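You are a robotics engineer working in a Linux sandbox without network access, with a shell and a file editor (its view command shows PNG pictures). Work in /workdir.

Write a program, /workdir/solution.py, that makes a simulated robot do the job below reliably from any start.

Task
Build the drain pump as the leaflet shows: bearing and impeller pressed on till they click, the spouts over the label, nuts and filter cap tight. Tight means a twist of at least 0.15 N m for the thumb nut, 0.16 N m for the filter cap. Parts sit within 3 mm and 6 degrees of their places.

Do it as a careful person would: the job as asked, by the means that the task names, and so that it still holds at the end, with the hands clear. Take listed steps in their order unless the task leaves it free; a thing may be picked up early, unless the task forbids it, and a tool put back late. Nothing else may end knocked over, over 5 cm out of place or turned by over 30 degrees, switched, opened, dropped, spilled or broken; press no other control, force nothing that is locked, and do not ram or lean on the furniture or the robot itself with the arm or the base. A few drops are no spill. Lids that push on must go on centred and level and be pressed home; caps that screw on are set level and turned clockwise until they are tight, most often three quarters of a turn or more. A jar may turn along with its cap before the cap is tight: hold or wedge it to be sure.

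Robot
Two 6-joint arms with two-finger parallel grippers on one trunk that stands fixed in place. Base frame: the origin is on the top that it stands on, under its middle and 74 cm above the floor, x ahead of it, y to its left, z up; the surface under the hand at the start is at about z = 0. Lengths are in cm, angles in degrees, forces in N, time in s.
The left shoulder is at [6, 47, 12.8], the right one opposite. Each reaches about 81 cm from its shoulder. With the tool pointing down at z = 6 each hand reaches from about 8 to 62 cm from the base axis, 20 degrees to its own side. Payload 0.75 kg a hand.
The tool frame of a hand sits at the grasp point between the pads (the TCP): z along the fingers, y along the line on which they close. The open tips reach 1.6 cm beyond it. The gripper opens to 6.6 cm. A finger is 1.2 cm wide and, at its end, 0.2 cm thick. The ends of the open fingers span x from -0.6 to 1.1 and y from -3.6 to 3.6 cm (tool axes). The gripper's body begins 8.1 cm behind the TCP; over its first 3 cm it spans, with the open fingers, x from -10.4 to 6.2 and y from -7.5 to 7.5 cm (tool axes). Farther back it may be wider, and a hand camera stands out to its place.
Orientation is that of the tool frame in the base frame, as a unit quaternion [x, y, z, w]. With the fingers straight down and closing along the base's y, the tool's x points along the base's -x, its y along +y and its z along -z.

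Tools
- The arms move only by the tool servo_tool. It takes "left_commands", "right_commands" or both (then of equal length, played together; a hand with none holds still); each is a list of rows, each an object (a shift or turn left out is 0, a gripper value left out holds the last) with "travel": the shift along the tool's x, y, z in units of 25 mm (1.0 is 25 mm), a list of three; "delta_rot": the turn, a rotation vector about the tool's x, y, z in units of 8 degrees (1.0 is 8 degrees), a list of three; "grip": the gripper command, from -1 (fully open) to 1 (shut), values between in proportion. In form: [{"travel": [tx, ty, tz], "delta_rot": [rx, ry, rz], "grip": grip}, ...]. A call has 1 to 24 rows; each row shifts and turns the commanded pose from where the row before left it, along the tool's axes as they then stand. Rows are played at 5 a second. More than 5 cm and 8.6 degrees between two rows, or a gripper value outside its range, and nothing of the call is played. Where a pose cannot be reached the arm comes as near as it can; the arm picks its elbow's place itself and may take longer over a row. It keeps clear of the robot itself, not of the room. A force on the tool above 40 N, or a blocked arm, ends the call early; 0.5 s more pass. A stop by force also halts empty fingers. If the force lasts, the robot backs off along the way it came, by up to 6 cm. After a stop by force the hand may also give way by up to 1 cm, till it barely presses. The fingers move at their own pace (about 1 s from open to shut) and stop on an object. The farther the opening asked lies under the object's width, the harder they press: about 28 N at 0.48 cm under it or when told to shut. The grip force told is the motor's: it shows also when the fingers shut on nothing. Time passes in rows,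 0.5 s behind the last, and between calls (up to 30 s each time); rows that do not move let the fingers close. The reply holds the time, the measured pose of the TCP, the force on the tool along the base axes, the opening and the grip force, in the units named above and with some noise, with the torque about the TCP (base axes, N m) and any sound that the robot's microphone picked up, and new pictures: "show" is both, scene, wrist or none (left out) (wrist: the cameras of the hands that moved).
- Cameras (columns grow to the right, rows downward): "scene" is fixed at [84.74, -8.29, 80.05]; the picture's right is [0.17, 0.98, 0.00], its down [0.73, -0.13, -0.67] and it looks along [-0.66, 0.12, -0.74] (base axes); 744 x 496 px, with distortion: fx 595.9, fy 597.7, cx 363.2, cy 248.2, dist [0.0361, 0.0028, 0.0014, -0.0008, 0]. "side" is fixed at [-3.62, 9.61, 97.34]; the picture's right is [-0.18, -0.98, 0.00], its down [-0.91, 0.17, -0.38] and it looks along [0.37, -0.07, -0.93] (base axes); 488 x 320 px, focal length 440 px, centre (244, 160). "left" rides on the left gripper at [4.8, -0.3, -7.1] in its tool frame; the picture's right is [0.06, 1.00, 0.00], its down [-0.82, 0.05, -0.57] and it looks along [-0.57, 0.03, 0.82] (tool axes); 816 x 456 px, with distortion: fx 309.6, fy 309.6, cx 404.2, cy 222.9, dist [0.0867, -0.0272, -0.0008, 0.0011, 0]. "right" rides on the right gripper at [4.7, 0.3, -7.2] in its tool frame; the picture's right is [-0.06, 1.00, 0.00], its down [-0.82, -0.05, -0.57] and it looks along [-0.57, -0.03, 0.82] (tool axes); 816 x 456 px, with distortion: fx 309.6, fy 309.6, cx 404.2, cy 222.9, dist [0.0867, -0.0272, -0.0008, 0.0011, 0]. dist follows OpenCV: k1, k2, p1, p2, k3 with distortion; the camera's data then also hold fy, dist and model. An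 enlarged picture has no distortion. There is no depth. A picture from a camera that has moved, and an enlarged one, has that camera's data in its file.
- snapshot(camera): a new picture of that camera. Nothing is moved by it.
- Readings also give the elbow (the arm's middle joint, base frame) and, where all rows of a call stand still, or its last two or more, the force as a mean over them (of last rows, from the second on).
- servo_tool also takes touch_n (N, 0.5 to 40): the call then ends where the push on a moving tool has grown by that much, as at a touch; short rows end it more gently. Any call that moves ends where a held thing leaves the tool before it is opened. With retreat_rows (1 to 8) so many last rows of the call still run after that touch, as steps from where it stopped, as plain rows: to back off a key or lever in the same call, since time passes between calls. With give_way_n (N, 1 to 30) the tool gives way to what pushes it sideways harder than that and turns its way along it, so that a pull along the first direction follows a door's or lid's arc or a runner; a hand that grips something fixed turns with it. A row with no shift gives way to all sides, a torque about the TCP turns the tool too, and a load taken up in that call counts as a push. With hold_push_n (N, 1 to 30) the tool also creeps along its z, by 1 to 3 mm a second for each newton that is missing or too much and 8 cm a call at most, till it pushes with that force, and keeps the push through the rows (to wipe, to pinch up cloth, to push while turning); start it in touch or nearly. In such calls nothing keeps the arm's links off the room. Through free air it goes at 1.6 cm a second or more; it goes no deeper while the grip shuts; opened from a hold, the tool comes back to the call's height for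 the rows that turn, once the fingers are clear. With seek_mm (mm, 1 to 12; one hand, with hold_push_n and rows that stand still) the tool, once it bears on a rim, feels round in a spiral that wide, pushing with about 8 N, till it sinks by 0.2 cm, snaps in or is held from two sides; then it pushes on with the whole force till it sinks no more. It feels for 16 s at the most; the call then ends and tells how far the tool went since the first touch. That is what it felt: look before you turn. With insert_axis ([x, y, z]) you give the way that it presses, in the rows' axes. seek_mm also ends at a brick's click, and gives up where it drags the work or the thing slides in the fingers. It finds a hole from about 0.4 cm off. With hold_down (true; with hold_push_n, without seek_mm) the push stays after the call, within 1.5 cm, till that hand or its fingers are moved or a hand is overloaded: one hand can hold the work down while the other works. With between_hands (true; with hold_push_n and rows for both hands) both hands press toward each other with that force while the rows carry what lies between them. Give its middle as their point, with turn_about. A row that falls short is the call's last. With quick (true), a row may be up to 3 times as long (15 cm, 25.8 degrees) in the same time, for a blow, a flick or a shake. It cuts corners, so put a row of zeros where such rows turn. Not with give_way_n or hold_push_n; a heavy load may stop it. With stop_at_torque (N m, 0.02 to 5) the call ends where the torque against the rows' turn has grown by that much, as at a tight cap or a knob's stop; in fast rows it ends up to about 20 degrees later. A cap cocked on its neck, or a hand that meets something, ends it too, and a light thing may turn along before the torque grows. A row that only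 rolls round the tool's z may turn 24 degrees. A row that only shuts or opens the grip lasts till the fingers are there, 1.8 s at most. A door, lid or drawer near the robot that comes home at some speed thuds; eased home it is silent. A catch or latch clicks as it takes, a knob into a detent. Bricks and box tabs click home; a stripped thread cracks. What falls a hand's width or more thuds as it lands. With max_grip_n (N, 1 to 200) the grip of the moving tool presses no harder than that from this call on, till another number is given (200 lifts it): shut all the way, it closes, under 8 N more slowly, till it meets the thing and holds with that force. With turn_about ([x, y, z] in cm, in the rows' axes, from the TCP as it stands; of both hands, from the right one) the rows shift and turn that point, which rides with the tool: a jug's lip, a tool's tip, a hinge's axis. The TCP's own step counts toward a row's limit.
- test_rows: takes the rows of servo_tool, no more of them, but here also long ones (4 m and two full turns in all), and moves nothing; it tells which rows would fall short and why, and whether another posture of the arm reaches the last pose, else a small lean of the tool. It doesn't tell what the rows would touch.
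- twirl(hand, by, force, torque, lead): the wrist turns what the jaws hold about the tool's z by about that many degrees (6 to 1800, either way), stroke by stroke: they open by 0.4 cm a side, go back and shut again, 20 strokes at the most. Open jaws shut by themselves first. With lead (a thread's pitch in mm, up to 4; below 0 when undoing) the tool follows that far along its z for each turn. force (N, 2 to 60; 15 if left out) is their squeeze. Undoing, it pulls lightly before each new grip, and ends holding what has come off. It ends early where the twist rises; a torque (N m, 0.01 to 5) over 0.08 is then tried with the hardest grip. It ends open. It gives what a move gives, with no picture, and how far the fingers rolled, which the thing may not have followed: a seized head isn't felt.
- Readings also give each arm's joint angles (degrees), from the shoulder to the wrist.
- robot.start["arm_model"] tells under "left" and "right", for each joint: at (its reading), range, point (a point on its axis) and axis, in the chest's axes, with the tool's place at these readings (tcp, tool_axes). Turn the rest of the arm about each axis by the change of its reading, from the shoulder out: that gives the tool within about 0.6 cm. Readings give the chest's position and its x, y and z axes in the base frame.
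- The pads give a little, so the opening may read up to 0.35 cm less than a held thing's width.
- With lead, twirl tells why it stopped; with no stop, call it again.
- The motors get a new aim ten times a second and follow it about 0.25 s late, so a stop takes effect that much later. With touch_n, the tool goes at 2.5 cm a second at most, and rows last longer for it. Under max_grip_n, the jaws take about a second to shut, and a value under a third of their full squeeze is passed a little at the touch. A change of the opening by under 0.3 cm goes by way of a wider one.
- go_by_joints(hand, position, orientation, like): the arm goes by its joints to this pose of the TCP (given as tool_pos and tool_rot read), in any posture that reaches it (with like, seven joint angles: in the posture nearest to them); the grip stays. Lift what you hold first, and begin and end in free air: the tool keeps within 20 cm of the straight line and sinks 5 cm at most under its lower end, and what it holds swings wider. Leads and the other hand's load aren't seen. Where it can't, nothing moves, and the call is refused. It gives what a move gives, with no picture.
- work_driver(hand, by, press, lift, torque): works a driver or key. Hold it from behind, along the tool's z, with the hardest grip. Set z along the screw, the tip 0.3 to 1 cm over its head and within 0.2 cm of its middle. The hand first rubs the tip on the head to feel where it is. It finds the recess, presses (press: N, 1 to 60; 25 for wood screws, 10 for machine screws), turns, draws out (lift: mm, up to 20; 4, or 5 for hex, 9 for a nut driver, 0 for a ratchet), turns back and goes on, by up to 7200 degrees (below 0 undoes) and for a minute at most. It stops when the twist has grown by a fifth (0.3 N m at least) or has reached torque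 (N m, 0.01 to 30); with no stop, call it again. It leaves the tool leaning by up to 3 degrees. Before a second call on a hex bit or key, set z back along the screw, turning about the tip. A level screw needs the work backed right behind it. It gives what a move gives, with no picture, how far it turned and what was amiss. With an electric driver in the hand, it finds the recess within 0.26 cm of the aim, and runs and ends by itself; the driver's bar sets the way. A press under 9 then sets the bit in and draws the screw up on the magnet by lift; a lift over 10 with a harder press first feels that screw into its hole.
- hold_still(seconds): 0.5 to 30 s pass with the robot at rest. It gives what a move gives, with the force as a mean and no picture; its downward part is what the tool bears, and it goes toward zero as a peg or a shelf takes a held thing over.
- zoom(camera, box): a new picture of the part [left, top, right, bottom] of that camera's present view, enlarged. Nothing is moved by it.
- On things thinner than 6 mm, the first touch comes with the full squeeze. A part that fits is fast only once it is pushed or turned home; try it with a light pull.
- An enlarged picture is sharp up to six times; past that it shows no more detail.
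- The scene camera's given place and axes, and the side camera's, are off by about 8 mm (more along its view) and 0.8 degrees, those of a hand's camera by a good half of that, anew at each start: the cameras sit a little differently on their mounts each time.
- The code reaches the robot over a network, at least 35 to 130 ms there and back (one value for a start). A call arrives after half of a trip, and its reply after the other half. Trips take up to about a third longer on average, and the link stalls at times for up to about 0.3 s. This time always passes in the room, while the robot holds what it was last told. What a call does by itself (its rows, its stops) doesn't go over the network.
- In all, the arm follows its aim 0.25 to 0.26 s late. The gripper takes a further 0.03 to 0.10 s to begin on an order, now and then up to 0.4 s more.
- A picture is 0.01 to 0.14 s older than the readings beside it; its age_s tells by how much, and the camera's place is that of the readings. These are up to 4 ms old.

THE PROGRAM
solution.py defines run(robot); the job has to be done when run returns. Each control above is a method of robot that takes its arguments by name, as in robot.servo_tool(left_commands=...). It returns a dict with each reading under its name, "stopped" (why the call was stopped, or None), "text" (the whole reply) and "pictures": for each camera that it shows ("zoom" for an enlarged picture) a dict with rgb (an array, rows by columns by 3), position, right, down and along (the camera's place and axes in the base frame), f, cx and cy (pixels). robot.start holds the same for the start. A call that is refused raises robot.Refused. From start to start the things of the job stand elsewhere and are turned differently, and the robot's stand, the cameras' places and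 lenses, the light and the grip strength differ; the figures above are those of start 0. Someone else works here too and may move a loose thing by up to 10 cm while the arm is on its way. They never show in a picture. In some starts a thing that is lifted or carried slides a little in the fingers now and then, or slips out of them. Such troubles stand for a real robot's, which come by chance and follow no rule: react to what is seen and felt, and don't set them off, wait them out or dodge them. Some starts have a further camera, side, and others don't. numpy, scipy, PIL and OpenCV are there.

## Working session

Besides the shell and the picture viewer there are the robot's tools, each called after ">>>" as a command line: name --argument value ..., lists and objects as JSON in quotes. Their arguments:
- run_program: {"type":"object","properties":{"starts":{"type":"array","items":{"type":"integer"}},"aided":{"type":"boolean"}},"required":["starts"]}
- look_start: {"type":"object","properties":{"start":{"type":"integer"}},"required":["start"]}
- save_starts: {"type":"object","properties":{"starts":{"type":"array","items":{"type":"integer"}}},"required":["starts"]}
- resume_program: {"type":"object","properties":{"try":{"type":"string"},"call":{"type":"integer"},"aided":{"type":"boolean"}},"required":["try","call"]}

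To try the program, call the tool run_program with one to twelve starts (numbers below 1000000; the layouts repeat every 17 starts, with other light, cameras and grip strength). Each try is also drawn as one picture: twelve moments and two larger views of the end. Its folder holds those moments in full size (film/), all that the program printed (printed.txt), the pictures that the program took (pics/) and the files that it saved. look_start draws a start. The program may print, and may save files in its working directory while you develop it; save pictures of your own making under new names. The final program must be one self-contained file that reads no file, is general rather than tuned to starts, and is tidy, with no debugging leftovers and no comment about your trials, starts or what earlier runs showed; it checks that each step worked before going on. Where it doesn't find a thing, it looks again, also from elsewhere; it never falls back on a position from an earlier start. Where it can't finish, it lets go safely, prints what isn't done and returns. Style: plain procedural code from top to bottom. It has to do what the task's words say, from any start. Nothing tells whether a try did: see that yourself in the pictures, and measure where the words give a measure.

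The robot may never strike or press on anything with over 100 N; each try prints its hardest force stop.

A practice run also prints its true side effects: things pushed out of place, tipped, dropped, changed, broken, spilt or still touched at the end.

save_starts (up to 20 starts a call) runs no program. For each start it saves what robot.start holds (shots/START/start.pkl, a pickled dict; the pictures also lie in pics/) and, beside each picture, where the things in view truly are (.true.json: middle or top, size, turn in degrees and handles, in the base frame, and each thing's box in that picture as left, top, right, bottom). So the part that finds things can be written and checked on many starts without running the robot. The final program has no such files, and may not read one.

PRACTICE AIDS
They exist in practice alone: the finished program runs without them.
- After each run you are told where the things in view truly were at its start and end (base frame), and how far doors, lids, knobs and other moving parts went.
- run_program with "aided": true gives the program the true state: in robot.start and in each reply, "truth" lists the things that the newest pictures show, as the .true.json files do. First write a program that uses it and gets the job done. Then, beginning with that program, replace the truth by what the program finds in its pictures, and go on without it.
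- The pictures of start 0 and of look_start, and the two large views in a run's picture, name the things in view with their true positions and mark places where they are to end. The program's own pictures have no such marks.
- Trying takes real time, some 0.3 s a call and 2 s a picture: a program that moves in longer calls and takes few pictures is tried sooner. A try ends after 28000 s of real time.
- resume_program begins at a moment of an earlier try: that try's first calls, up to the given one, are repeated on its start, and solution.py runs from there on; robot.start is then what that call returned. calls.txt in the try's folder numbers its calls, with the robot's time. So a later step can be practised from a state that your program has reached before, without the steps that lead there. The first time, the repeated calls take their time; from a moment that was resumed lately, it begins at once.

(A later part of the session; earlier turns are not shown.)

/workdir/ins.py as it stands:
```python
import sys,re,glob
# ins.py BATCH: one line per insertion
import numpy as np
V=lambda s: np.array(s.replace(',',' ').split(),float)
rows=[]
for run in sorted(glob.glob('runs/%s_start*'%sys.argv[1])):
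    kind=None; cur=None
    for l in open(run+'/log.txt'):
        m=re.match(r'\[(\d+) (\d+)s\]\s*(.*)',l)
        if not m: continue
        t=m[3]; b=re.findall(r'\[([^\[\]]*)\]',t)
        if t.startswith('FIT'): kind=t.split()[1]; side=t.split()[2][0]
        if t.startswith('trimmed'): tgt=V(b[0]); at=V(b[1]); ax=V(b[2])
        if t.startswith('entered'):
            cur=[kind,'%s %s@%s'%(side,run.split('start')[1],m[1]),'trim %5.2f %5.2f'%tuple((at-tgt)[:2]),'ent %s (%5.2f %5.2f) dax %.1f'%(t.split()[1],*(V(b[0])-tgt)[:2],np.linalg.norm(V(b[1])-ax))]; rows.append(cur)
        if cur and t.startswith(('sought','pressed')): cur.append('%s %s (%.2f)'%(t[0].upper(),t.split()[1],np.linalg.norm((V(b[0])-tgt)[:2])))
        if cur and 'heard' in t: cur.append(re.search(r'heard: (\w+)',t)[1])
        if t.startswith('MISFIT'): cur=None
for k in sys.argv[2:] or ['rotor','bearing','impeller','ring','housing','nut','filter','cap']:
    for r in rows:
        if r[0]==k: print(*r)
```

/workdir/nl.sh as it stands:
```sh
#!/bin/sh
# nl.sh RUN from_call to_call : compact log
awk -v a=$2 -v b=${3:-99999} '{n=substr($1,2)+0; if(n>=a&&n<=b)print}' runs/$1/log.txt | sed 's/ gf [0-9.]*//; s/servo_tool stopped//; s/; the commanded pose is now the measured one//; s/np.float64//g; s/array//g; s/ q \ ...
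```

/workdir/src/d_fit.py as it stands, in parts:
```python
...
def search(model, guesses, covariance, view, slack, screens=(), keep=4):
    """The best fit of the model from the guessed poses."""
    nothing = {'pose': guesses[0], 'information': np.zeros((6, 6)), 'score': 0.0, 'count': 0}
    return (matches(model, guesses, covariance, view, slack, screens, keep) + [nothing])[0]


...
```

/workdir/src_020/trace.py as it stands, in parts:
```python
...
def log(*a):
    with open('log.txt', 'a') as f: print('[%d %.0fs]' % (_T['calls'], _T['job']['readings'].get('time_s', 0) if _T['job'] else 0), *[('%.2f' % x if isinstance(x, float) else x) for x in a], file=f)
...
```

```bash
cd /workdir && python rc.py 022_start15 ring 68 137 && cp pics/m.png pics/m1.png && python rc.py 022_start5 bearing 72 143 && python -c "
from PIL import Image
a,b=Image.open('pics/m1.png'),Image.open('pics/m.png'); M=Image.new('RGB',(a.width,a.height*2)); M.paste(a,(0,0)); M.paste(b,(0,a.height)); M.save('pics/m.png')"
```

```text
68 0.81 277 [33.3  16.45  1.42] 1 True [90.37 27.76 17.05] [ 1.09 -0.41]
68 0.81 277 [33.3  16.46  1.42] 1 True [90.37 27.75 17.05] [ 1.09 -0.41]
68 0.81 278 [33.3  16.45  1.42] 1 True [90.35 27.78 16.97] [ 1.09 -0.42]
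137 0.81 279 [33.97 16.8   1.49] 1 True [92.68 30.2  20.41] [ 1.04 -0.34]
137 0.81 277 [33.97 16.8   1.49] 1 True [92.63 30.1  19.02] [ 1.04 -0.39]
137 0.78 277 [33.97 16.8   1.48] 1 True [92.25 29.93 20.08] [ 1.04 -0.34]
72 0.45 316 [18.02  8.73 -1.05] 27 False [68.43 74.91 69.34] [-0.09 -0.07]
72 0.41 255 [17.98  8.39 -0.91] 39 False [67.54 74.73 68.44] [-0.1  -0.08]
72 0.35 302 [18.2   5.22  2.04] 74 False [77.75 91.17 84.56] [-0.15 -0.07]
143 0.53 257 [13.93  9.25  2.5 ] 88 False [13.19 20.23 26.  ] [-0.34  0.21]
143 0.52 257 [13.92  8.83  2.38] 88 False [13.62 20.73 26.25] [-0.34  0.2 ]
143 0.50 310 [16.11  9.48  1.94] 33 False [102.87 117.91 110.59] [-0.13 -0.06]
```

View /workdir/pics/m.png

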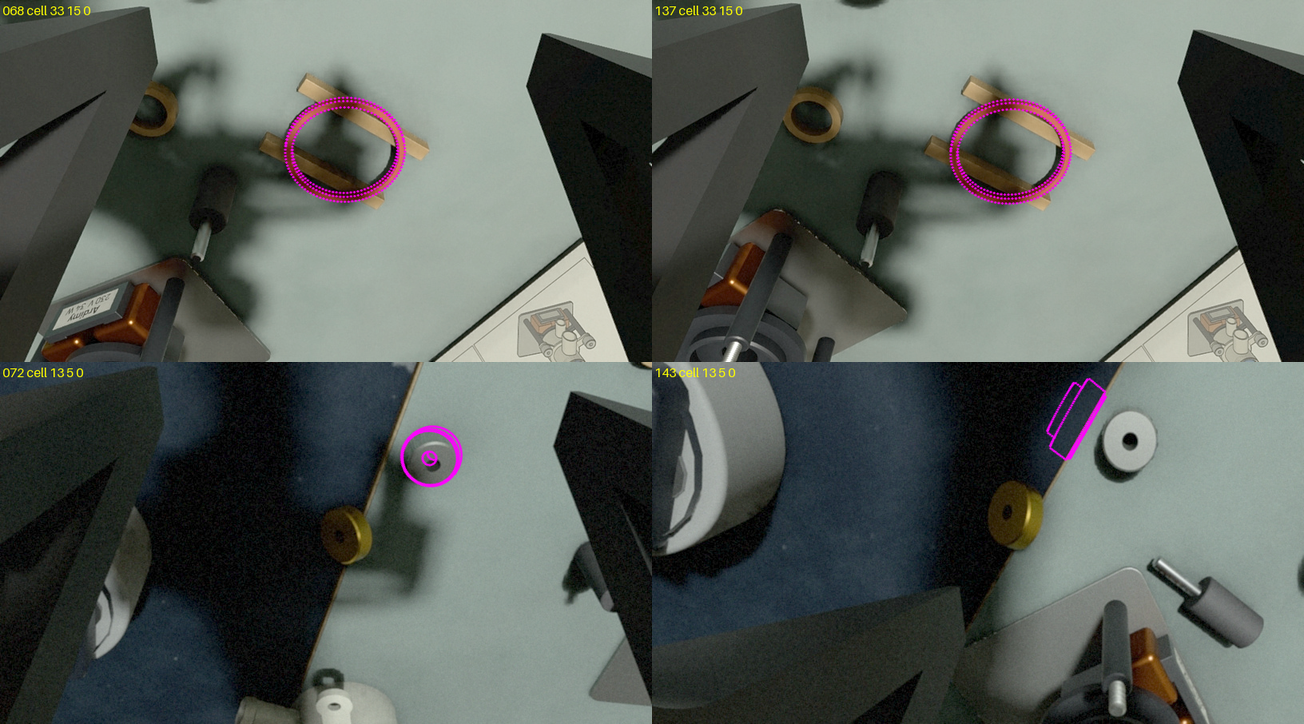

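```bash
cd /workdir && grep "collar" runs/022_start*/log.txt | grep -v rough | awk '{print $1,$4,$5,$6,$7,$8,$9,$10,$11}' | cut -c10-110 | grep "start15\|lead" | head -40; ./nl.sh 022_start11 433 470 | sed 's/ T \[.*//' | cut -c1-150; ./nl.sh 022_start13 633 675 | sed 's/ T \[.*//' | cut -c1-150
```

```text
start1/log.txt:[20 lead collar s=0.90 n=221 [24.16 18.07 0.51] tilt
start10/log.txt:[20 lead collar s=0.78 n=232 [20.7 12.04 1.16] tilt
start11/log.txt:[20 lead collar s=0.80 n=233 [24.9 16.92 0.75] tilt
start12/log.txt:[20 lead collar s=0.79 n=232 [26.25 10.63 0.6 ]
start13/log.txt:[20 lead collar s=0.90 n=234 [23.61 13.02 0.64] tilt
start15/log.txt:[20 lead collar s=0.82 n=233 [22.56 14.86 0.66] tilt
start15/log.txt:[24 collar       
start15/log.txt:[37 collar       
start15/log.txt:[52 collar s=0.91 n=232 [23.95 13.11 1.11] tilt 0.8
start15/log.txt:[161 collar s=0.90 n=174 [27.35 12.17 1.05] tilt 1.1
start15/log.txt:[176 collar s=0.90 n=229 [24.46 13.03 1.1 ] tilt
start15/log.txt:[213 collar s=0.89 n=230 [24.45 13.08 1.08] tilt 0.9
start3/log.txt:[20 lead collar s=0.89 n=233 [23.78 11.55 0.63] tilt
start4/log.txt:[20 lead collar s=0.65 n=233 [23.34 21.57 0.42] tilt
start5/log.txt:[20 lead collar s=0.87 n=234 [24.48 16.47 0.8 ]
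start6/log.txt:[20 lead collar s=0.90 n=234 [26.65 9.9 0.47] tilt
start8/log.txt:[20 lead collar s=0.85 n=234 [21.97 5.99 0.57] tilt
start9/log.txt:[20 lead collar s=0.81 n=235 [22.96 13.81 1.12] tilt
[433 615s] ! snapshot None ['taken']
[433 615s] TRUTH ('motor', [24.8, 2.7, 5.6], 8.0) ('b nut', [30.1, -0.6, 9.7], 124.0)
[433 615s] CHECKPOINT nut real 1856 cpu 66
[433 615s] RELOCATE nut right 0.87 lean 10.00 tool tilt 10.00 to 0
[435 621s] #153 nut s=0.70 n=268 [34.43 -6.31 0.97] tilt 0.3 d [-0. -0.01 0.05 -0.18 -0.23 -0.19]
[437 624s] down [34.37 -6.29 1.58] right [34.35 -6.25 1.6 ] axis [ 9.96 -0.94] gap 3.81 F [1.5, 1.2, 2.2]
[438 625s] shut right [34.32 -6.29 1.57] axis [ 9.97 -0.83] gap 2.07 F [-2.0, -3.6, 3.5]
[440 627s] #154 held nut s=0.62 n=269 [34.37 -6.32 2.88] tilt 0.3 d [-0. -0. 0.03 -0.02 -0.14 0.01]
[442 629s] #155 held nut s=0.62 n=270 [ 40.19 -10.11 3.44] tilt 0.5 d [-0.01 0.01 0. 0.21 0.18 0.03]
[443 631s] set down right [40.02 -9.89 0.99] axis [ 0. -0.27] gap 2.07 F [1.1, 1.2, 4.1]
[446 637s] VISIT right [40.02 -9.89 1.76] [ 34.61 -14.46 17.72]
[447 637s] #156 rough nut s=0.67 n=300 [39.95 -9.89 1.02] tilt 0.1 d [-0.06 0. 0.12 0.03 0.1 -0.01]
[448 637s] rivals 0.67 0.34
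[448 637s] #157 nut s=0.67 n=300 [39.96 -9.9 1.02] tilt 0.2 d [-0.06 -0. 0.12 -0.19 -0.06 0.01]
[448 637s] RELOCATE nut right 0.56 lean 0.00 tool tilt 0.01 to 0
[450 641s] #158 nut s=0.70 n=301 [39.98 -9.87 0.98] tilt 0.1 d [-0.02 -0.01 0.08 0.11 0.02 -0.32]
[452 644s] down [40. -9.86 1.56] right [40.1 -9.89 1.55] axis [-0.09 0.03] gap 3.78 F [1.6, 1.5, 3.0]
[453 646s] shut right [39.98 -9.94 1.42] axis [0.25 0.18] gap 2.04 F [1.1, 1.5, 4.8]
[455 647s] #159 held nut s=0.65 n=255 [40.03 -9.97 2.98] tilt 0.5 d [-0.03 -0.01 0.06 0.17 0.26 0.02]
[457 649s] #160 held nut s=0.69 n=256 [40.05 -9.95 3.22] tilt 0.8 d [ 0. 0. 0.01 0.21 -0.17 0. ]
[459 653s] set down right [ 40.06 -10.01 0.97] axis [-0.26 -0.37] gap 2.04 F [2.5, 1.1, 7.0]
[462 659s] VISIT right [ 40.06 -10.01 1.76] [ 34.63 -14.58 17.84]
[463 659s] #161 rough nut s=0.68 n=300 [ 40.02 -10.02 1.04] tilt 0.4 d [-0.04 -0.01 0.14 0.22 0.31 0. ]
[464 659s] rivals 0.67 0.33
[464 659s] #162 nut s=0.67 n=300 [ 40.03 -10.02 1.02] tilt 0.5 d [-0.03 -0.01 0.12 0.12 0.44 0.06]
[464 659s] RELOCATE nut right 0.56 lean 0.00 tool tilt 0.01 to 0
[466 663s] #163 nut s=0.73 n=300 [40.12 -9.97 1.02] tilt 0.3 d [ 0.04 0.01 0.11 0.25 -0.2 0.39]
[468 666s] down [40.1 -9.96 1.55] right [ 40.17 -10.01 1.42] axis [ 0.43 -0.18] gap 3.81 F [1.9, 2.5, 2.6]
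[469 668s] shut right [ 40.19 -10.07 1.39] axis [ 0.44 -0.02] gap 2.04 F [-1.0, -1.2, 2.8]
[633 956s] ! snapshot None ['taken']
[633 956s] TRUTH ('motor', [22.1, 1.8, 5.6], 157.0) ('b nut', [28.1, 3.5, 9.7], 68.0)
[633 956s] CHECKPOINT filter real 2791 cpu 77
[633 956s] RELOCATE filter left 9.08 lean 70.00 tool tilt 27.08 to 12
[637 969s] #197 filter s=0.51 n=504 [14.64 4.12 1.81] tilt 89.7 d [-0.1 0.02 -0.22 -0.36 -0.05 -0.2 ]
[639 972s] down [12.24 4.2 1.19] left [12.22 4.23 1.19] axis [-17.38 19.41] gap 5.59 F [0.7, 7.0, 2.5]
[640 974s] shut left [12.23 4.18 1.15] axis [-17.41 19.48] gap 3.62 F [-0.3, 4.8, 1.0]
[642 975s] #198 held filter s=0.47 n=448 [14.65 4.03 4.2 ] tilt 89.7 d [-0.04 0.04 -0.06 1.68 -0.2 -0.13]
[645 982s] #199 held filter s=0.50 n=447 [22.83 22.08 3.24] tilt 11.2 d [0. 0. 0.01 0.17 0.27 0.03]
[646 984s] set down left [23.04 22.33 1.34] axis [-11.2 1.73] gap 3.62 F [-4.6, 3.3, 6.2]
[650 995s] VISIT left [23.04 22.33 3.12] [19.54 28.46 18.14]
[651 995s] #200 rough filter s=0.54 n=526 [23.21 22.32 1.05] tilt 0.6 d [ 0.17 -0. 0.15 0.17 0.55 0.03]
[652 995s] rivals 0.53 0.36
[652 995s] #201 filter s=0.53 n=527 [23.2 22.33 1.07] tilt 0.6 d [ 0.16 0. 0.17 0.15 0.61 -0.03]
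[653 995s] #202 collar s=0.88 n=232 [25.02 11.91 0.99] tilt 0.5 d [-0.02 0.17 0.08 -0.44 -0.15 0.3 ]
[653 995s] FIT filter left
[655 1000s] #203 filter s=0.56 n=240 [23.24 22.25 1. ] tilt 0.2 d [-0.01 -0. 0.09 -0.01 0.15 -0.14]
[657 1003s] down [23.25 22.26 5.01] left [23.17 22.22 4.89] axis [ 0.1 -0.2] gap 2.54 F [0.7, -0.3, 3.0]
[658 1004s] MISSED left [23.19 22.21 4.87] axis [-0.01 -0.18] gap 2.09 F [1.4, -1.6, 5.7]
[661 1010s] VISIT left [23.25 22.26 3.12] [19.87 28.19 18.12]
[662 1010s] #204 rough filter s=0.53 n=526 [23.21 22.23 1.04] tilt 0.5 d [-0.04 -0.03 0.14 0.15 0.5 -1.28]
[663 1010s] rivals 0.53 0.51
[663 1010s] #205 filter s=0.53 n=525 [23.2 22.24 1.07] tilt 0.6 d [-0.05 -0.02 0.16 0.16 0.55 -1.3 ]
[664 1010s] #206 collar s=0.86 n=232 [25.04 11.89 1.02] tilt 0.5 d [-0.01 0.13 0.11 -0.42 -0.15 0.11]
[664 1010s] FIT filter left
[666 1017s] #207 filter s=0.59 n=225 [23.26 22.05 0.99] tilt 0.3 d [ 0.02 -0.13 0.08 -0.31 -0.07 -1.24]
[668 1021s] down [23.25 22.13 4.99] left [23.11 22.15 5.07] axis [-0.11 0.17] gap 2.54 F [1.5, -1.1, 3.0]
[669 1022s] MISSED left [23.1 22.14 5.04] axis [-0.11 0.17] gap 2.11 F [1.9, -1.9, 6.8]
[673 1032s] VISIT left [23.25 22.13 3.1 ] [19.83 28.17 18.25]
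[674 1032s] #208 rough filter s=0.55 n=525 [23.16 22.1 0.99] tilt 0.5 d [-0.09 -0.02 0.1 0.21 0.41 -0.18]
[675 1032s] rivals 0.54 0.50
[675 1032s] #209 filter s=0.54 n=526 [23.15 22.12 1.01] tilt 0.5 d [-0.1 -0.01 0.12 0.2 0.45 -0.15]
```

```bash
cd /workdir && RAW=1 C=2 S=0.85 python tv.py 022_start13 197 205 && cp pics/m.png pics/m1.png && C=2 S=0.85 python tv.py 022_start13 197 205 && cat > two.py <<'EOF'
from PIL import Image
a,b=Image.open('pics/m1.png'),Image.open('pics/m.png'); M=Image.new('RGB',(max(a.width,b.width),a.height+b.height)); M.paste(a,(0,0)); M.paste(b,(0,a.height)); M.save('pics/m.png')
EOF
python two.py; ./nl.sh 022_start15 0 60 | cut -c1-130 | head -70
```

```text
[3 4s] #001 fingers s=0.94 n=152 [35.03 40.32 19.16] tilt 159.4
[5 5s] #002 fingers s=0.96 n=128 [35.87 40.16 18.78] tilt 159.5
[8 9s] #003 fingers s=0.80 n=152 [ 35.69 -39.98 18.37] tilt 158.7
[10 10s] #004 fingers s=0.88 n=133 [ 35.96 -40.02 18.76] tilt 159.2
[20 10s] #005 lead motor s=0.73 n=1099 [28.58 -2.3 1.02] tilt 0.8
[20 10s] #006 lead housing s=0.72 n=766 [ 36.2 -20.96 0.72] tilt 0.6
[20 10s] #007 lead cap s=0.49 n=448 [31.14 17.34 0.52] tilt 1.2
[20 10s] #008 lead filter s=0.69 n=582 [21.09 24.53 0.81] tilt 1.2
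[20 10s] #009 lead impeller s=0.74 n=420 [18.1 -4.86 0.63] tilt 0.8
[20 10s] #010 lead bearing s=0.82 n=313 [14.89 6.21 0.51] tilt 1.7
[20 10s] #011 lead collar s=0.82 n=233 [22.56 14.86 0.66] tilt 1.4
[20 10s] #012 lead rotor s=0.73 n=228 [27.62 12.57 0.63] tilt 1.0
[20 10s] #013 lead nut s=0.82 n=302 [16.39 13.95 0.57] tilt 2.5
[20 10s] #014 lead nut s=0.81 n=302 [ 15.62 -12.59 0.44] tilt 3.1
[20 10s] #015 lead nut s=0.78 n=302 [ 14.85 -26.41 0.38] tilt 2.8
[20 10s] #016 lead nut s=0.58 n=302 [ 34.51 -15.34 0.74] tilt 2.5
[21 25s] VISIT right [28.53 -2.29 4.26] [ 26.32 -14.28 17.94]
[22 25s] #017 rough motor s=0.70 n=938 [28.67 -2.47 1.5 ] tilt 8.0 d [ 0.1 -0.17 0.48 3.92 5.94 -2.49]
[23 25s] rivals 0.71
[23 25s] #018 motor s=0.71 n=937 [28.67 -2.5 1.51] tilt 8.0 d [ 0.1 -0.2 0.49 3.77 6.04 -2.46]
[24 25s] #019 collar
[25 25s] #020 rough nut s=0.10 n=306 [ 16.61 -12.01 0.9 ] tilt 11.0 d [ 0.99 0.58 0.45 10.82 4.24 -0.71]
[26 25s] rivals 0.10 0.11
[26 25s] #021 nut s=0.11 n=319 [ 16.89 -12.38 2.98] tilt 168.6 d [ 1.27 0.21 2.54 -168.24 0.61 13.09]
[27 29s] VISIT right [ 35.09 -21.01 4.34] [ 29.7 -25.5 18.48]
[28 29s] #022 rough housing s=0.77 n=689 [ 39.69 -23.98 0.74] tilt 0.1 d [ 3.49 -3.02 0.01 -0.31 -0.49 -1.43]
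[29 29s] rivals 0.81
[29 29s] #023 housing s=0.81 n=690 [ 39.67 -23.99 0.74] tilt 0.1 d [ 3.48 -3.03 0.01 -0.35 -0.47 -1.47]
[30 29s] #024 impeller
[32 36s] VISIT left [31.16 17.33 2.42] [25.19 27.6 17.86]
[33 36s] #025 rough cap s=0.43 n=436 [34.66 16.86 0.59] tilt 1.0 d [ 3.52 -0.48 0.07 0.62 -2.34 118.87]
[34 36s] rivals 0.35 0.64
[34 36s] #026 cap s=0.64 n=319 [34.34 17.13 4.32] tilt 177.0 d [ 3.2 -0.21 3.8 117.15 131.6 1.24]
[35 36s] #027 rough filter s=0.62 n=497 [24.33 22.3 1.16] tilt 3.4 d [ 3.24 -2.23 0.34 -0.38 -4.5 8.99]
[36 36s] rivals 0.74 0.43
[36 36s] #028 filter s=0.74 n=498 [24.32 22.29 1.11] tilt 3.1 d [ 3.23 -2.24 0.29 -0.4 -4.23 0.22]
[37 36s] #029 collar
[38 36s] #030 rough rotor s=0.66 n=225 [29.22 10.56 0.8 ] tilt 0.2 d [ 1.61 -2.01 0.17 0.13 -1.11 -0.66]
[39 36s] rivals 0.65 0.32
[39 36s] #031 rotor s=0.65 n=225 [29.14 10.78 0.97] tilt 0.2 d [ 1.53 -1.78 0.34 0.19 -1.08 -0.64]
[41 44s] VISIT right [18.11 -4.86 1.32] [ 16.21 -16.84 16.87]
[42 44s] #032 rough impeller s=0.73 n=415 [21.98 -7.09 1.07] tilt 0.2 d [ 3.88 -2.23 0.44 0.16 -0.99 -0.86]
[43 44s] rivals 0.72 0.47
[43 44s] #033 impeller s=0.72 n=414 [21.97 -7.11 1.12] tilt 0.1 d [ 3.87 -2.24 0.49 0.16 -0.74 -0.94]
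[44 44s] #034 rough bearing s=0.88 n=292 [18.85 3.75 1.18] tilt 0.4 d [ 3.96 -2.46 0.67 1.64 -1.26 0.41]
[45 44s] rivals 0.87 0.52
[45 44s] #035 bearing s=0.87 n=291 [18.86 3.74 1.19] tilt 0.4 d [ 3.96 -2.47 0.68 1.6 -1.2 0.47]
[46 44s] #036 rough nut s=0.21 n=267 [ 16.69 -15.73 0.14] tilt 9.1 d [ 1.07 -3.14 -0.3 -3.56 -9.6 0.27]
[47 44s] rivals 0.20 0.17
[47 44s] #037 nut s=0.20 n=299 [ 16.64 -16.24 0.11] tilt 13.9 d [ 1.02 -3.64 -0.33 -10.46 -8.63 -0. ]
[49 53s] VISIT left [16.42 13.98 1.44] [14.19 26.07 17.14]
[50 53s] #038 bearing
[51 53s] #039 rough collar s=0.92 n=232 [23.95 13.12 1.12] tilt 0.7 d [ 1.39 -1.74 0.46 -1.86 -0.97 0.28]
[52 53s] rivals 0.91 0.91
[52 53s] #040 collar s=0.91 n=232 [23.95 13.11 1.11] tilt 0.8 d [ 1.39 -1.75 0.45 -2. -1.04 0.3 ]
[53 53s] #041 rotor s=0.85 n=225 [28.87 10.95 0.9 ] tilt 0.4 d [-0.04 0.11 0. -0.43 -0.13 -0.72]
[54 53s] #042 rough nut s=0.73 n=301 [17.53 12.15 0.87] tilt 0.8 d [ 1.14 -1.8 0.3 2.27 -0.46 -0.05]
[55 53s] rivals 0.74 0.41
[55 53s] #043 nut s=0.74 n=301 [17.53 12.12 0.85] tilt 1.0 d [ 1.14 -1.83 0.27 2.21 -0.22 -0.06]
[57 61s] VISIT right [ 15.65 -12.56 1.31] [ 13.7 -24.55 16.98]
[58 61s] #044 impeller s=0.72 n=388 [21.78 -7.02 1.06] tilt 0.3 d [-0.27 -0.01 0.15 0.2 -0.2 -0.02]
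[59 61s] #045 rough nut s=0.23 n=301 [ 18.95 -15.49 0.05] tilt 15.1 d [ 3.33 -2.89 -0.4 -6.18 -15.07 0.32]
[60 61s] rivals 0.79 0.29
[60 61s] #046 nut s=0.79 n=301 [ 19.32 -15.09 1.12] tilt 0.5 d [ 3.7 -2.5 0.68 1.63 -1.95 -0.19]
```

View /workdir/pics/m.png

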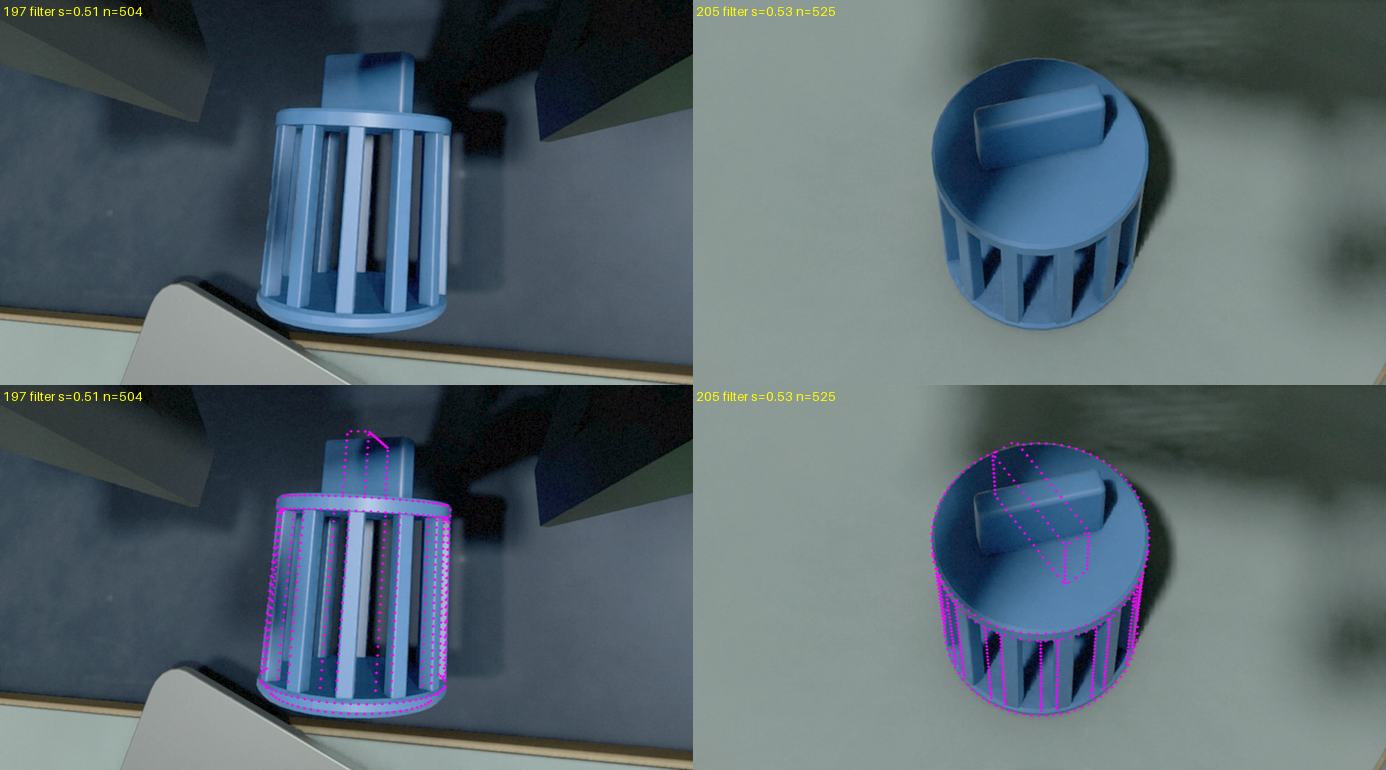

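```bash
cd /workdir && python - <<'EOF'
import re,glob,collections
D=collections.defaultdict(list)
for f in glob.glob('runs/022_*/log.txt'):
    r=None
    for l in open(f):
        m=re.search(r'rivals (.*)',l)
        if m: r=m[1].split(); continue
        m=re.search(r'#\d+ (\w+) s=(\S+)',l)
        if m and r: D[m[1]].append((m[2],r))
        r=None
for k,v in D.items():
    if k!='collar': print(k,' '.join('/'.join(x[2:] for x in r) for s,r in sorted(v)))
EOF
grep -h "LOSE\|MISSED\|left the tool" runs/022_start{1,3,4,6,8,9,10,11,12}/log.txt | cut -c1-100; python ins.py 022 | cut -c1-150 | awk '{k=$1; if (k=="bearing"||k=="impeller"||$0~/ S /) print}'
```

```text
motor 50 55 55 60 60 64 67 68 68 68 68 69 69 69 70 70 71 72 72 72 73 73 73 73 74 74 74 76 77 77 78 79 81
nut 10/10 10/11 19/16 20/17 23/22 47/46 40/53 45/56 57/43 65/32 65/34 65/38 66/32 66/33 66/33 66/35 66/39 67/33 67/34 67/34 67/37 68/34 68/34 69/36 71/37 71/39 71/39 71/44 72/36 73/42 74/41 74/53 75 75/37 75/43 76/43 77 77 78 78 78/37 78/38 78/42 78/43 78/45 78/47 78/49 79 79/29 79/38 79/41 79/43 80 80 80/43 80/44 80/49 80/51 81/39 81/44 81/45 81/49 82 82 82/44 82/48 83 83 83/43 83/45 83/45 83/46 83/46 83/49 84 84 84/45 84/46 84/49 84/52 85/43 85/47 85/53 85/56 86 88 88/58 88/62 98/97
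housing 72 79 80 81 81 81 82 82 83 83 84 84 86 87
cap 50 59/30 35/64 64/37 64/43 66/26 67/39 72/26 72/41 73/31 73/32 75/48 78/42
ring 75/75 77/77 77/77 79/79 80/80 83/83 83/84 84/84 85/85 89/89 89/89
bearing 74/45 74/53 76/44 80/50 81/52 82 82/53 83/52 85/48 86/48 86/55 86/56 87/52 89 91 94/48
filter 50/39 51/38 51/42 52/37 52/38 52/41 53/36 53/44 53/51 54/43 54/47 54/50 55/39 56/47 57 58 58/49 61/35 63/55 65/45 65/55 68/51 70/60 70/61 71 71/63 72/56 72/63 74/43 77/66 79/42
rotor 11 14 16 17/11 18 24 24/09 26 26/16 26/23 24/27 28 31 31 32 31/34 34/30 34/35 35 36/31 36/35 28/39 22/40 40 41/19 41/32 42/40 43 43/24 37/44 44/30 45/35 45/37 46 46/20 38/47 48 48/26 48/30 49/34 52/35 53/52 54 54/45 54/49 47/55 55/51 54/57 57/34 58/47 46/60 60/24 60/33 61/26 65/22 65/32 67/30 70/26 72 76/32 77/27 77/27 81/27 81/36 81/36 83/29 83/30 89/30
impeller 64/53 65/48 68 69/35 72/35 72/47 74/37 74/39 75/40 75/43 76/25 76/63 78/35 80/41 81/31 82/53 82/57 83/41 83/55 85
[66 58s] LOSE nut [32.02  1.97 -0.02]
[72 66s] LOSE nut [ 14.74 -10.18   2.38]
[78 69s] LOSE nut [14.56 -7.37  2.78]
[89 78s] LOSE nut [31.02 -5.07 -0.02]
[104 87s] LOSE nut [ 43.75 -33.77   0.9 ]
[110 91s] LOSE nut [ 19.66 -23.02   1.07]
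[115 95s] LOSE nut [ 18.72 -12.31   0.57]
[122 102s] LOSE nut [ 16.56 -19.61   1.51]
[128 105s] LOSE nut [ 16.5  -22.29   2.52]
[523 722s]    MISSED right [ 14.78 -32.44   1.87] axis [-4.73 -0.98] gap 3.83 gf 0.00 F [0.3, 1.0, 3
[537 746s]    MISSED right [ 14.73 -32.55   1.94] axis [-9.2  -3.17] gap 3.80 gf 0.10 F [-0.6, 1.4, 
[547 761s]    MISSED right [ 14.28 -32.93   4.72] axis [-10.31  -5.5 ] gap 3.80 gf 0.00 F [-0.7, 1.7
[564 787s]    MISSED right [ 14.5  -33.28   5.58] axis [ -2.35 -13.28] gap 3.80 gf 0.00 F [-1.1, 0.1
[377 526s]    ! servo_tool stopped in row 4 (right hand): the held thing left the tool; the commande
[597 801s]    ! servo_tool stopped in row 4 (right hand): the held thing left the tool; the commande
[151 188s]    ! servo_tool stopped in row 9 (left hand): the held thing left the tool; the commanded
[151 188s] LOSE impeller [30.97 22.66  5.41]
rotor r 3@111 trim -0.01 -0.11 ent -0.06 ( 0.01 -0.07) dax 0.3 S -4.02 (0.25) P -0.04 (0.28)
rotor l 5@941 trim  0.01  0.00 ent 0.03 ( 0.03 -0.20) dax 0.3 S -4.00 (0.13) P -0.02 (0.14)
bearing l 1@121 trim  0.01  0.02 ent -0.54 (-0.06  0.05) dax 0.9 snap P 0.04 (0.11)
bearing l 10@115 trim  0.06  0.01 ent 0.09 (-0.15  0.08) dax 1.0
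bearing l 10@122 trim -0.04 -0.09 ent -0.86 (-0.02  0.15) dax 1.7 snap P 0.07 (0.02)
bearing r 11@137 trim  0.07  0.09 ent -0.80 (-0.12 -0.03) dax 1.7 snap P -0.07 (0.10)
bearing l 12@142 trim -0.01 -0.06 ent -0.74 ( 0.00  0.19) dax 1.2 snap P 0.09 (0.11)
bearing l 13@152 trim -0.08 -0.05 ent -0.70 (-0.10 -0.05) dax 1.3 snap P 0.01 (0.12)
bearing r 15@356 trim  0.04  0.03 ent -0.66 ( 0.06 -0.01) dax 1.1 snap
bearing l 3@131 trim -0.03  0.01 ent -0.57 (-0.01  0.16) dax 0.9 snap
bearing l 4@132 trim  0.04  0.00 ent -0.92 (-0.09  0.22) dax 1.7 P 0.01 (0.13) P 0.01 (0.13) snap P 0.01 (0.13) pop snap P -0.03 (0.05)
bearing l 6@149 trim  0.05 -0.16 ent 0.07 ( 0.03 -0.30) dax 1.0
bearing l 6@158 trim  0.07 -0.15 ent 0.05 (-0.02 -0.20) dax 0.8
bearing l 6@165 trim  0.00 -0.04 ent -0.84 (-0.09  0.19) dax 1.5 snap P 0.07 (0.14)
bearing l 8@215 trim  0.00 -0.01 ent -0.77 (-0.03  0.18) dax 1.3 snap P -0.06 (0.04)
bearing l 9@143 trim -0.05 -0.07 ent -0.60 (-0.15  0.08) dax 1.8 snap
impeller l 1@141 trim  0.04 -0.06 ent -0.16 ( 0.11 -0.17) dax 0.8 snap S -1.30 (0.29)
impeller l 10@143 trim -0.04 -0.04 ent -0.60 ( 0.01  0.04) dax 1.3 snap P 0.00 (0.11)
impeller l 11@188 trim  0.09 -0.11 ent -0.03 ( 0.16 -0.07) dax 0.7 snap S -1.26 (0.14)
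impeller l 12@163 trim  0.01 -0.13 ent -0.14 ( 0.09 -0.02) dax 1.5 snap S -1.27 (0.21)
impeller l 13@171 trim  0.09 -0.08 ent -0.67 ( 0.01  0.07) dax 1.6 snap P -0.01 (0.02)
impeller r 15@373 trim  0.05  0.05 ent -0.64 ( 0.02 -0.05) dax 1.1 snap P -0.02 (0.01)
impeller l 3@151 trim -0.02 -0.03 ent -0.02 (-0.08 -0.24) dax 0.3 snap S -1.29 (0.21)
impeller l 4@161 trim  0.03 -0.06 ent -0.66 (-0.07  0.17) dax 1.1 snap P -0.04 (0.05)
impeller l 6@205 trim  0.00 -0.01 ent -0.13 (-0.07  0.03) dax 1.0 snap S -1.28 (0.06)
impeller l 8@239 trim -0.03 -0.06 ent -0.75 ( 0.05  0.04) dax 1.4 snap P -0.11 (0.12)
impeller r 9@180 trim -0.02  0.05 ent -0.15 ( 0.05  0.12) dax 0.5 snap S -1.33 (0.07)
ring l 11@207 trim -0.01 -0.03 ent -0.06 ( 0.08  0.14) dax 0.6 S -0.77 (0.18) P 0.04 (0.18)
ring l 13@194 trim -0.01 -0.08 ent -0.20 (-0.02 -0.11) dax 0.7 S -0.81 (0.11) P -0.00 (0.11)
ring l 4@183 trim  0.01 -0.10 ent -0.20 ( 0.08 -0.15) dax 0.5 S -0.85 (0.07) P -0.05 (0.07)
ring l 6@224 trim  0.05  0.01 ent -0.34 ( 0.08  0.00) dax 0.8 S -0.82 (0.43) P -0.01 (0.43)
ring l 8@263 trim  0.03 -0.14 ent -0.25 ( 0.00 -0.20) dax 0.5 S -0.86 (0.13) P -0.07 (0.11)
ring l 9@203 trim  0.08 -0.06 ent -0.23 ( 0.10  0.00) dax 0.5 S -0.82 (0.34) P -0.01 (0.34)
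housing r 1@178 trim -0.02  0.04 ent 0.00 ( 0.05  0.23) dax 0.3 S -1.75 (0.01) P -0.11 (0.01)
housing r 13@215 trim  0.00  0.00 ent -0.20 (-0.17 -0.05) dax 0.6 S -1.76 (0.17) P -0.10 (0.16)
housing r 8@286 trim  0.07  0.15 ent 0.13 ( 0.08  0.07) dax 1.1 S -1.54 (0.06) P 0.10 (0.09)
nut r 1@514 trim -0.14 -0.02 ent -0.36 (-0.05  0.07) dax 0.6 S -0.82 (0.35) P -0.63 (0.45)
nut r 10@203 trim  0.02  0.09 ent -0.02 ( 0.02  0.19) dax 0.8 S -0.71 (0.23) P -0.04 (0.22)
nut r 10@321 trim -0.03  0.08 ent -0.07 ( 0.02  0.05) dax 1.2 S -0.65 (0.10) P -0.02 (0.11)
nut r 13@235 trim -0.06  0.09 ent -0.10 (-0.06  0.17) dax 0.8 S -0.74 (0.14) P -0.06 (0.13)
nut r 13@336 trim -0.02  0.06 ent -0.15 ( 0.02  0.09) dax 1.2 S -0.93 (0.43) P -0.25 (0.43)
nut r 3@322 trim  0.08 -0.02 ent -0.12 ( 0.11  0.11) dax 1.2 S -0.77 (0.32) P -0.10 (0.31)
nut r 6@263 trim -0.05  0.01 ent 0.04 (-0.03  0.09) dax 0.8 S -0.89 (0.35) P -0.22 (0.35)
nut r 8@408 trim  0.05  0.10 ent 0.16 ( 0.26  0.17) dax 0.7 S -0.68 (0.08) P -0.00 (0.09)
filter l 1@619 trim  0.18 -0.22 ent -0.09 ( 0.10 -0.10) dax 1.5 S -4.12 (0.07) P -0.03 (0.07)
filter l 8@722 trim -0.04  0.02 ent -0.25 (-0.05  0.07) dax 0.9 S -4.19 (0.17) P -0.12 (0.13)
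```

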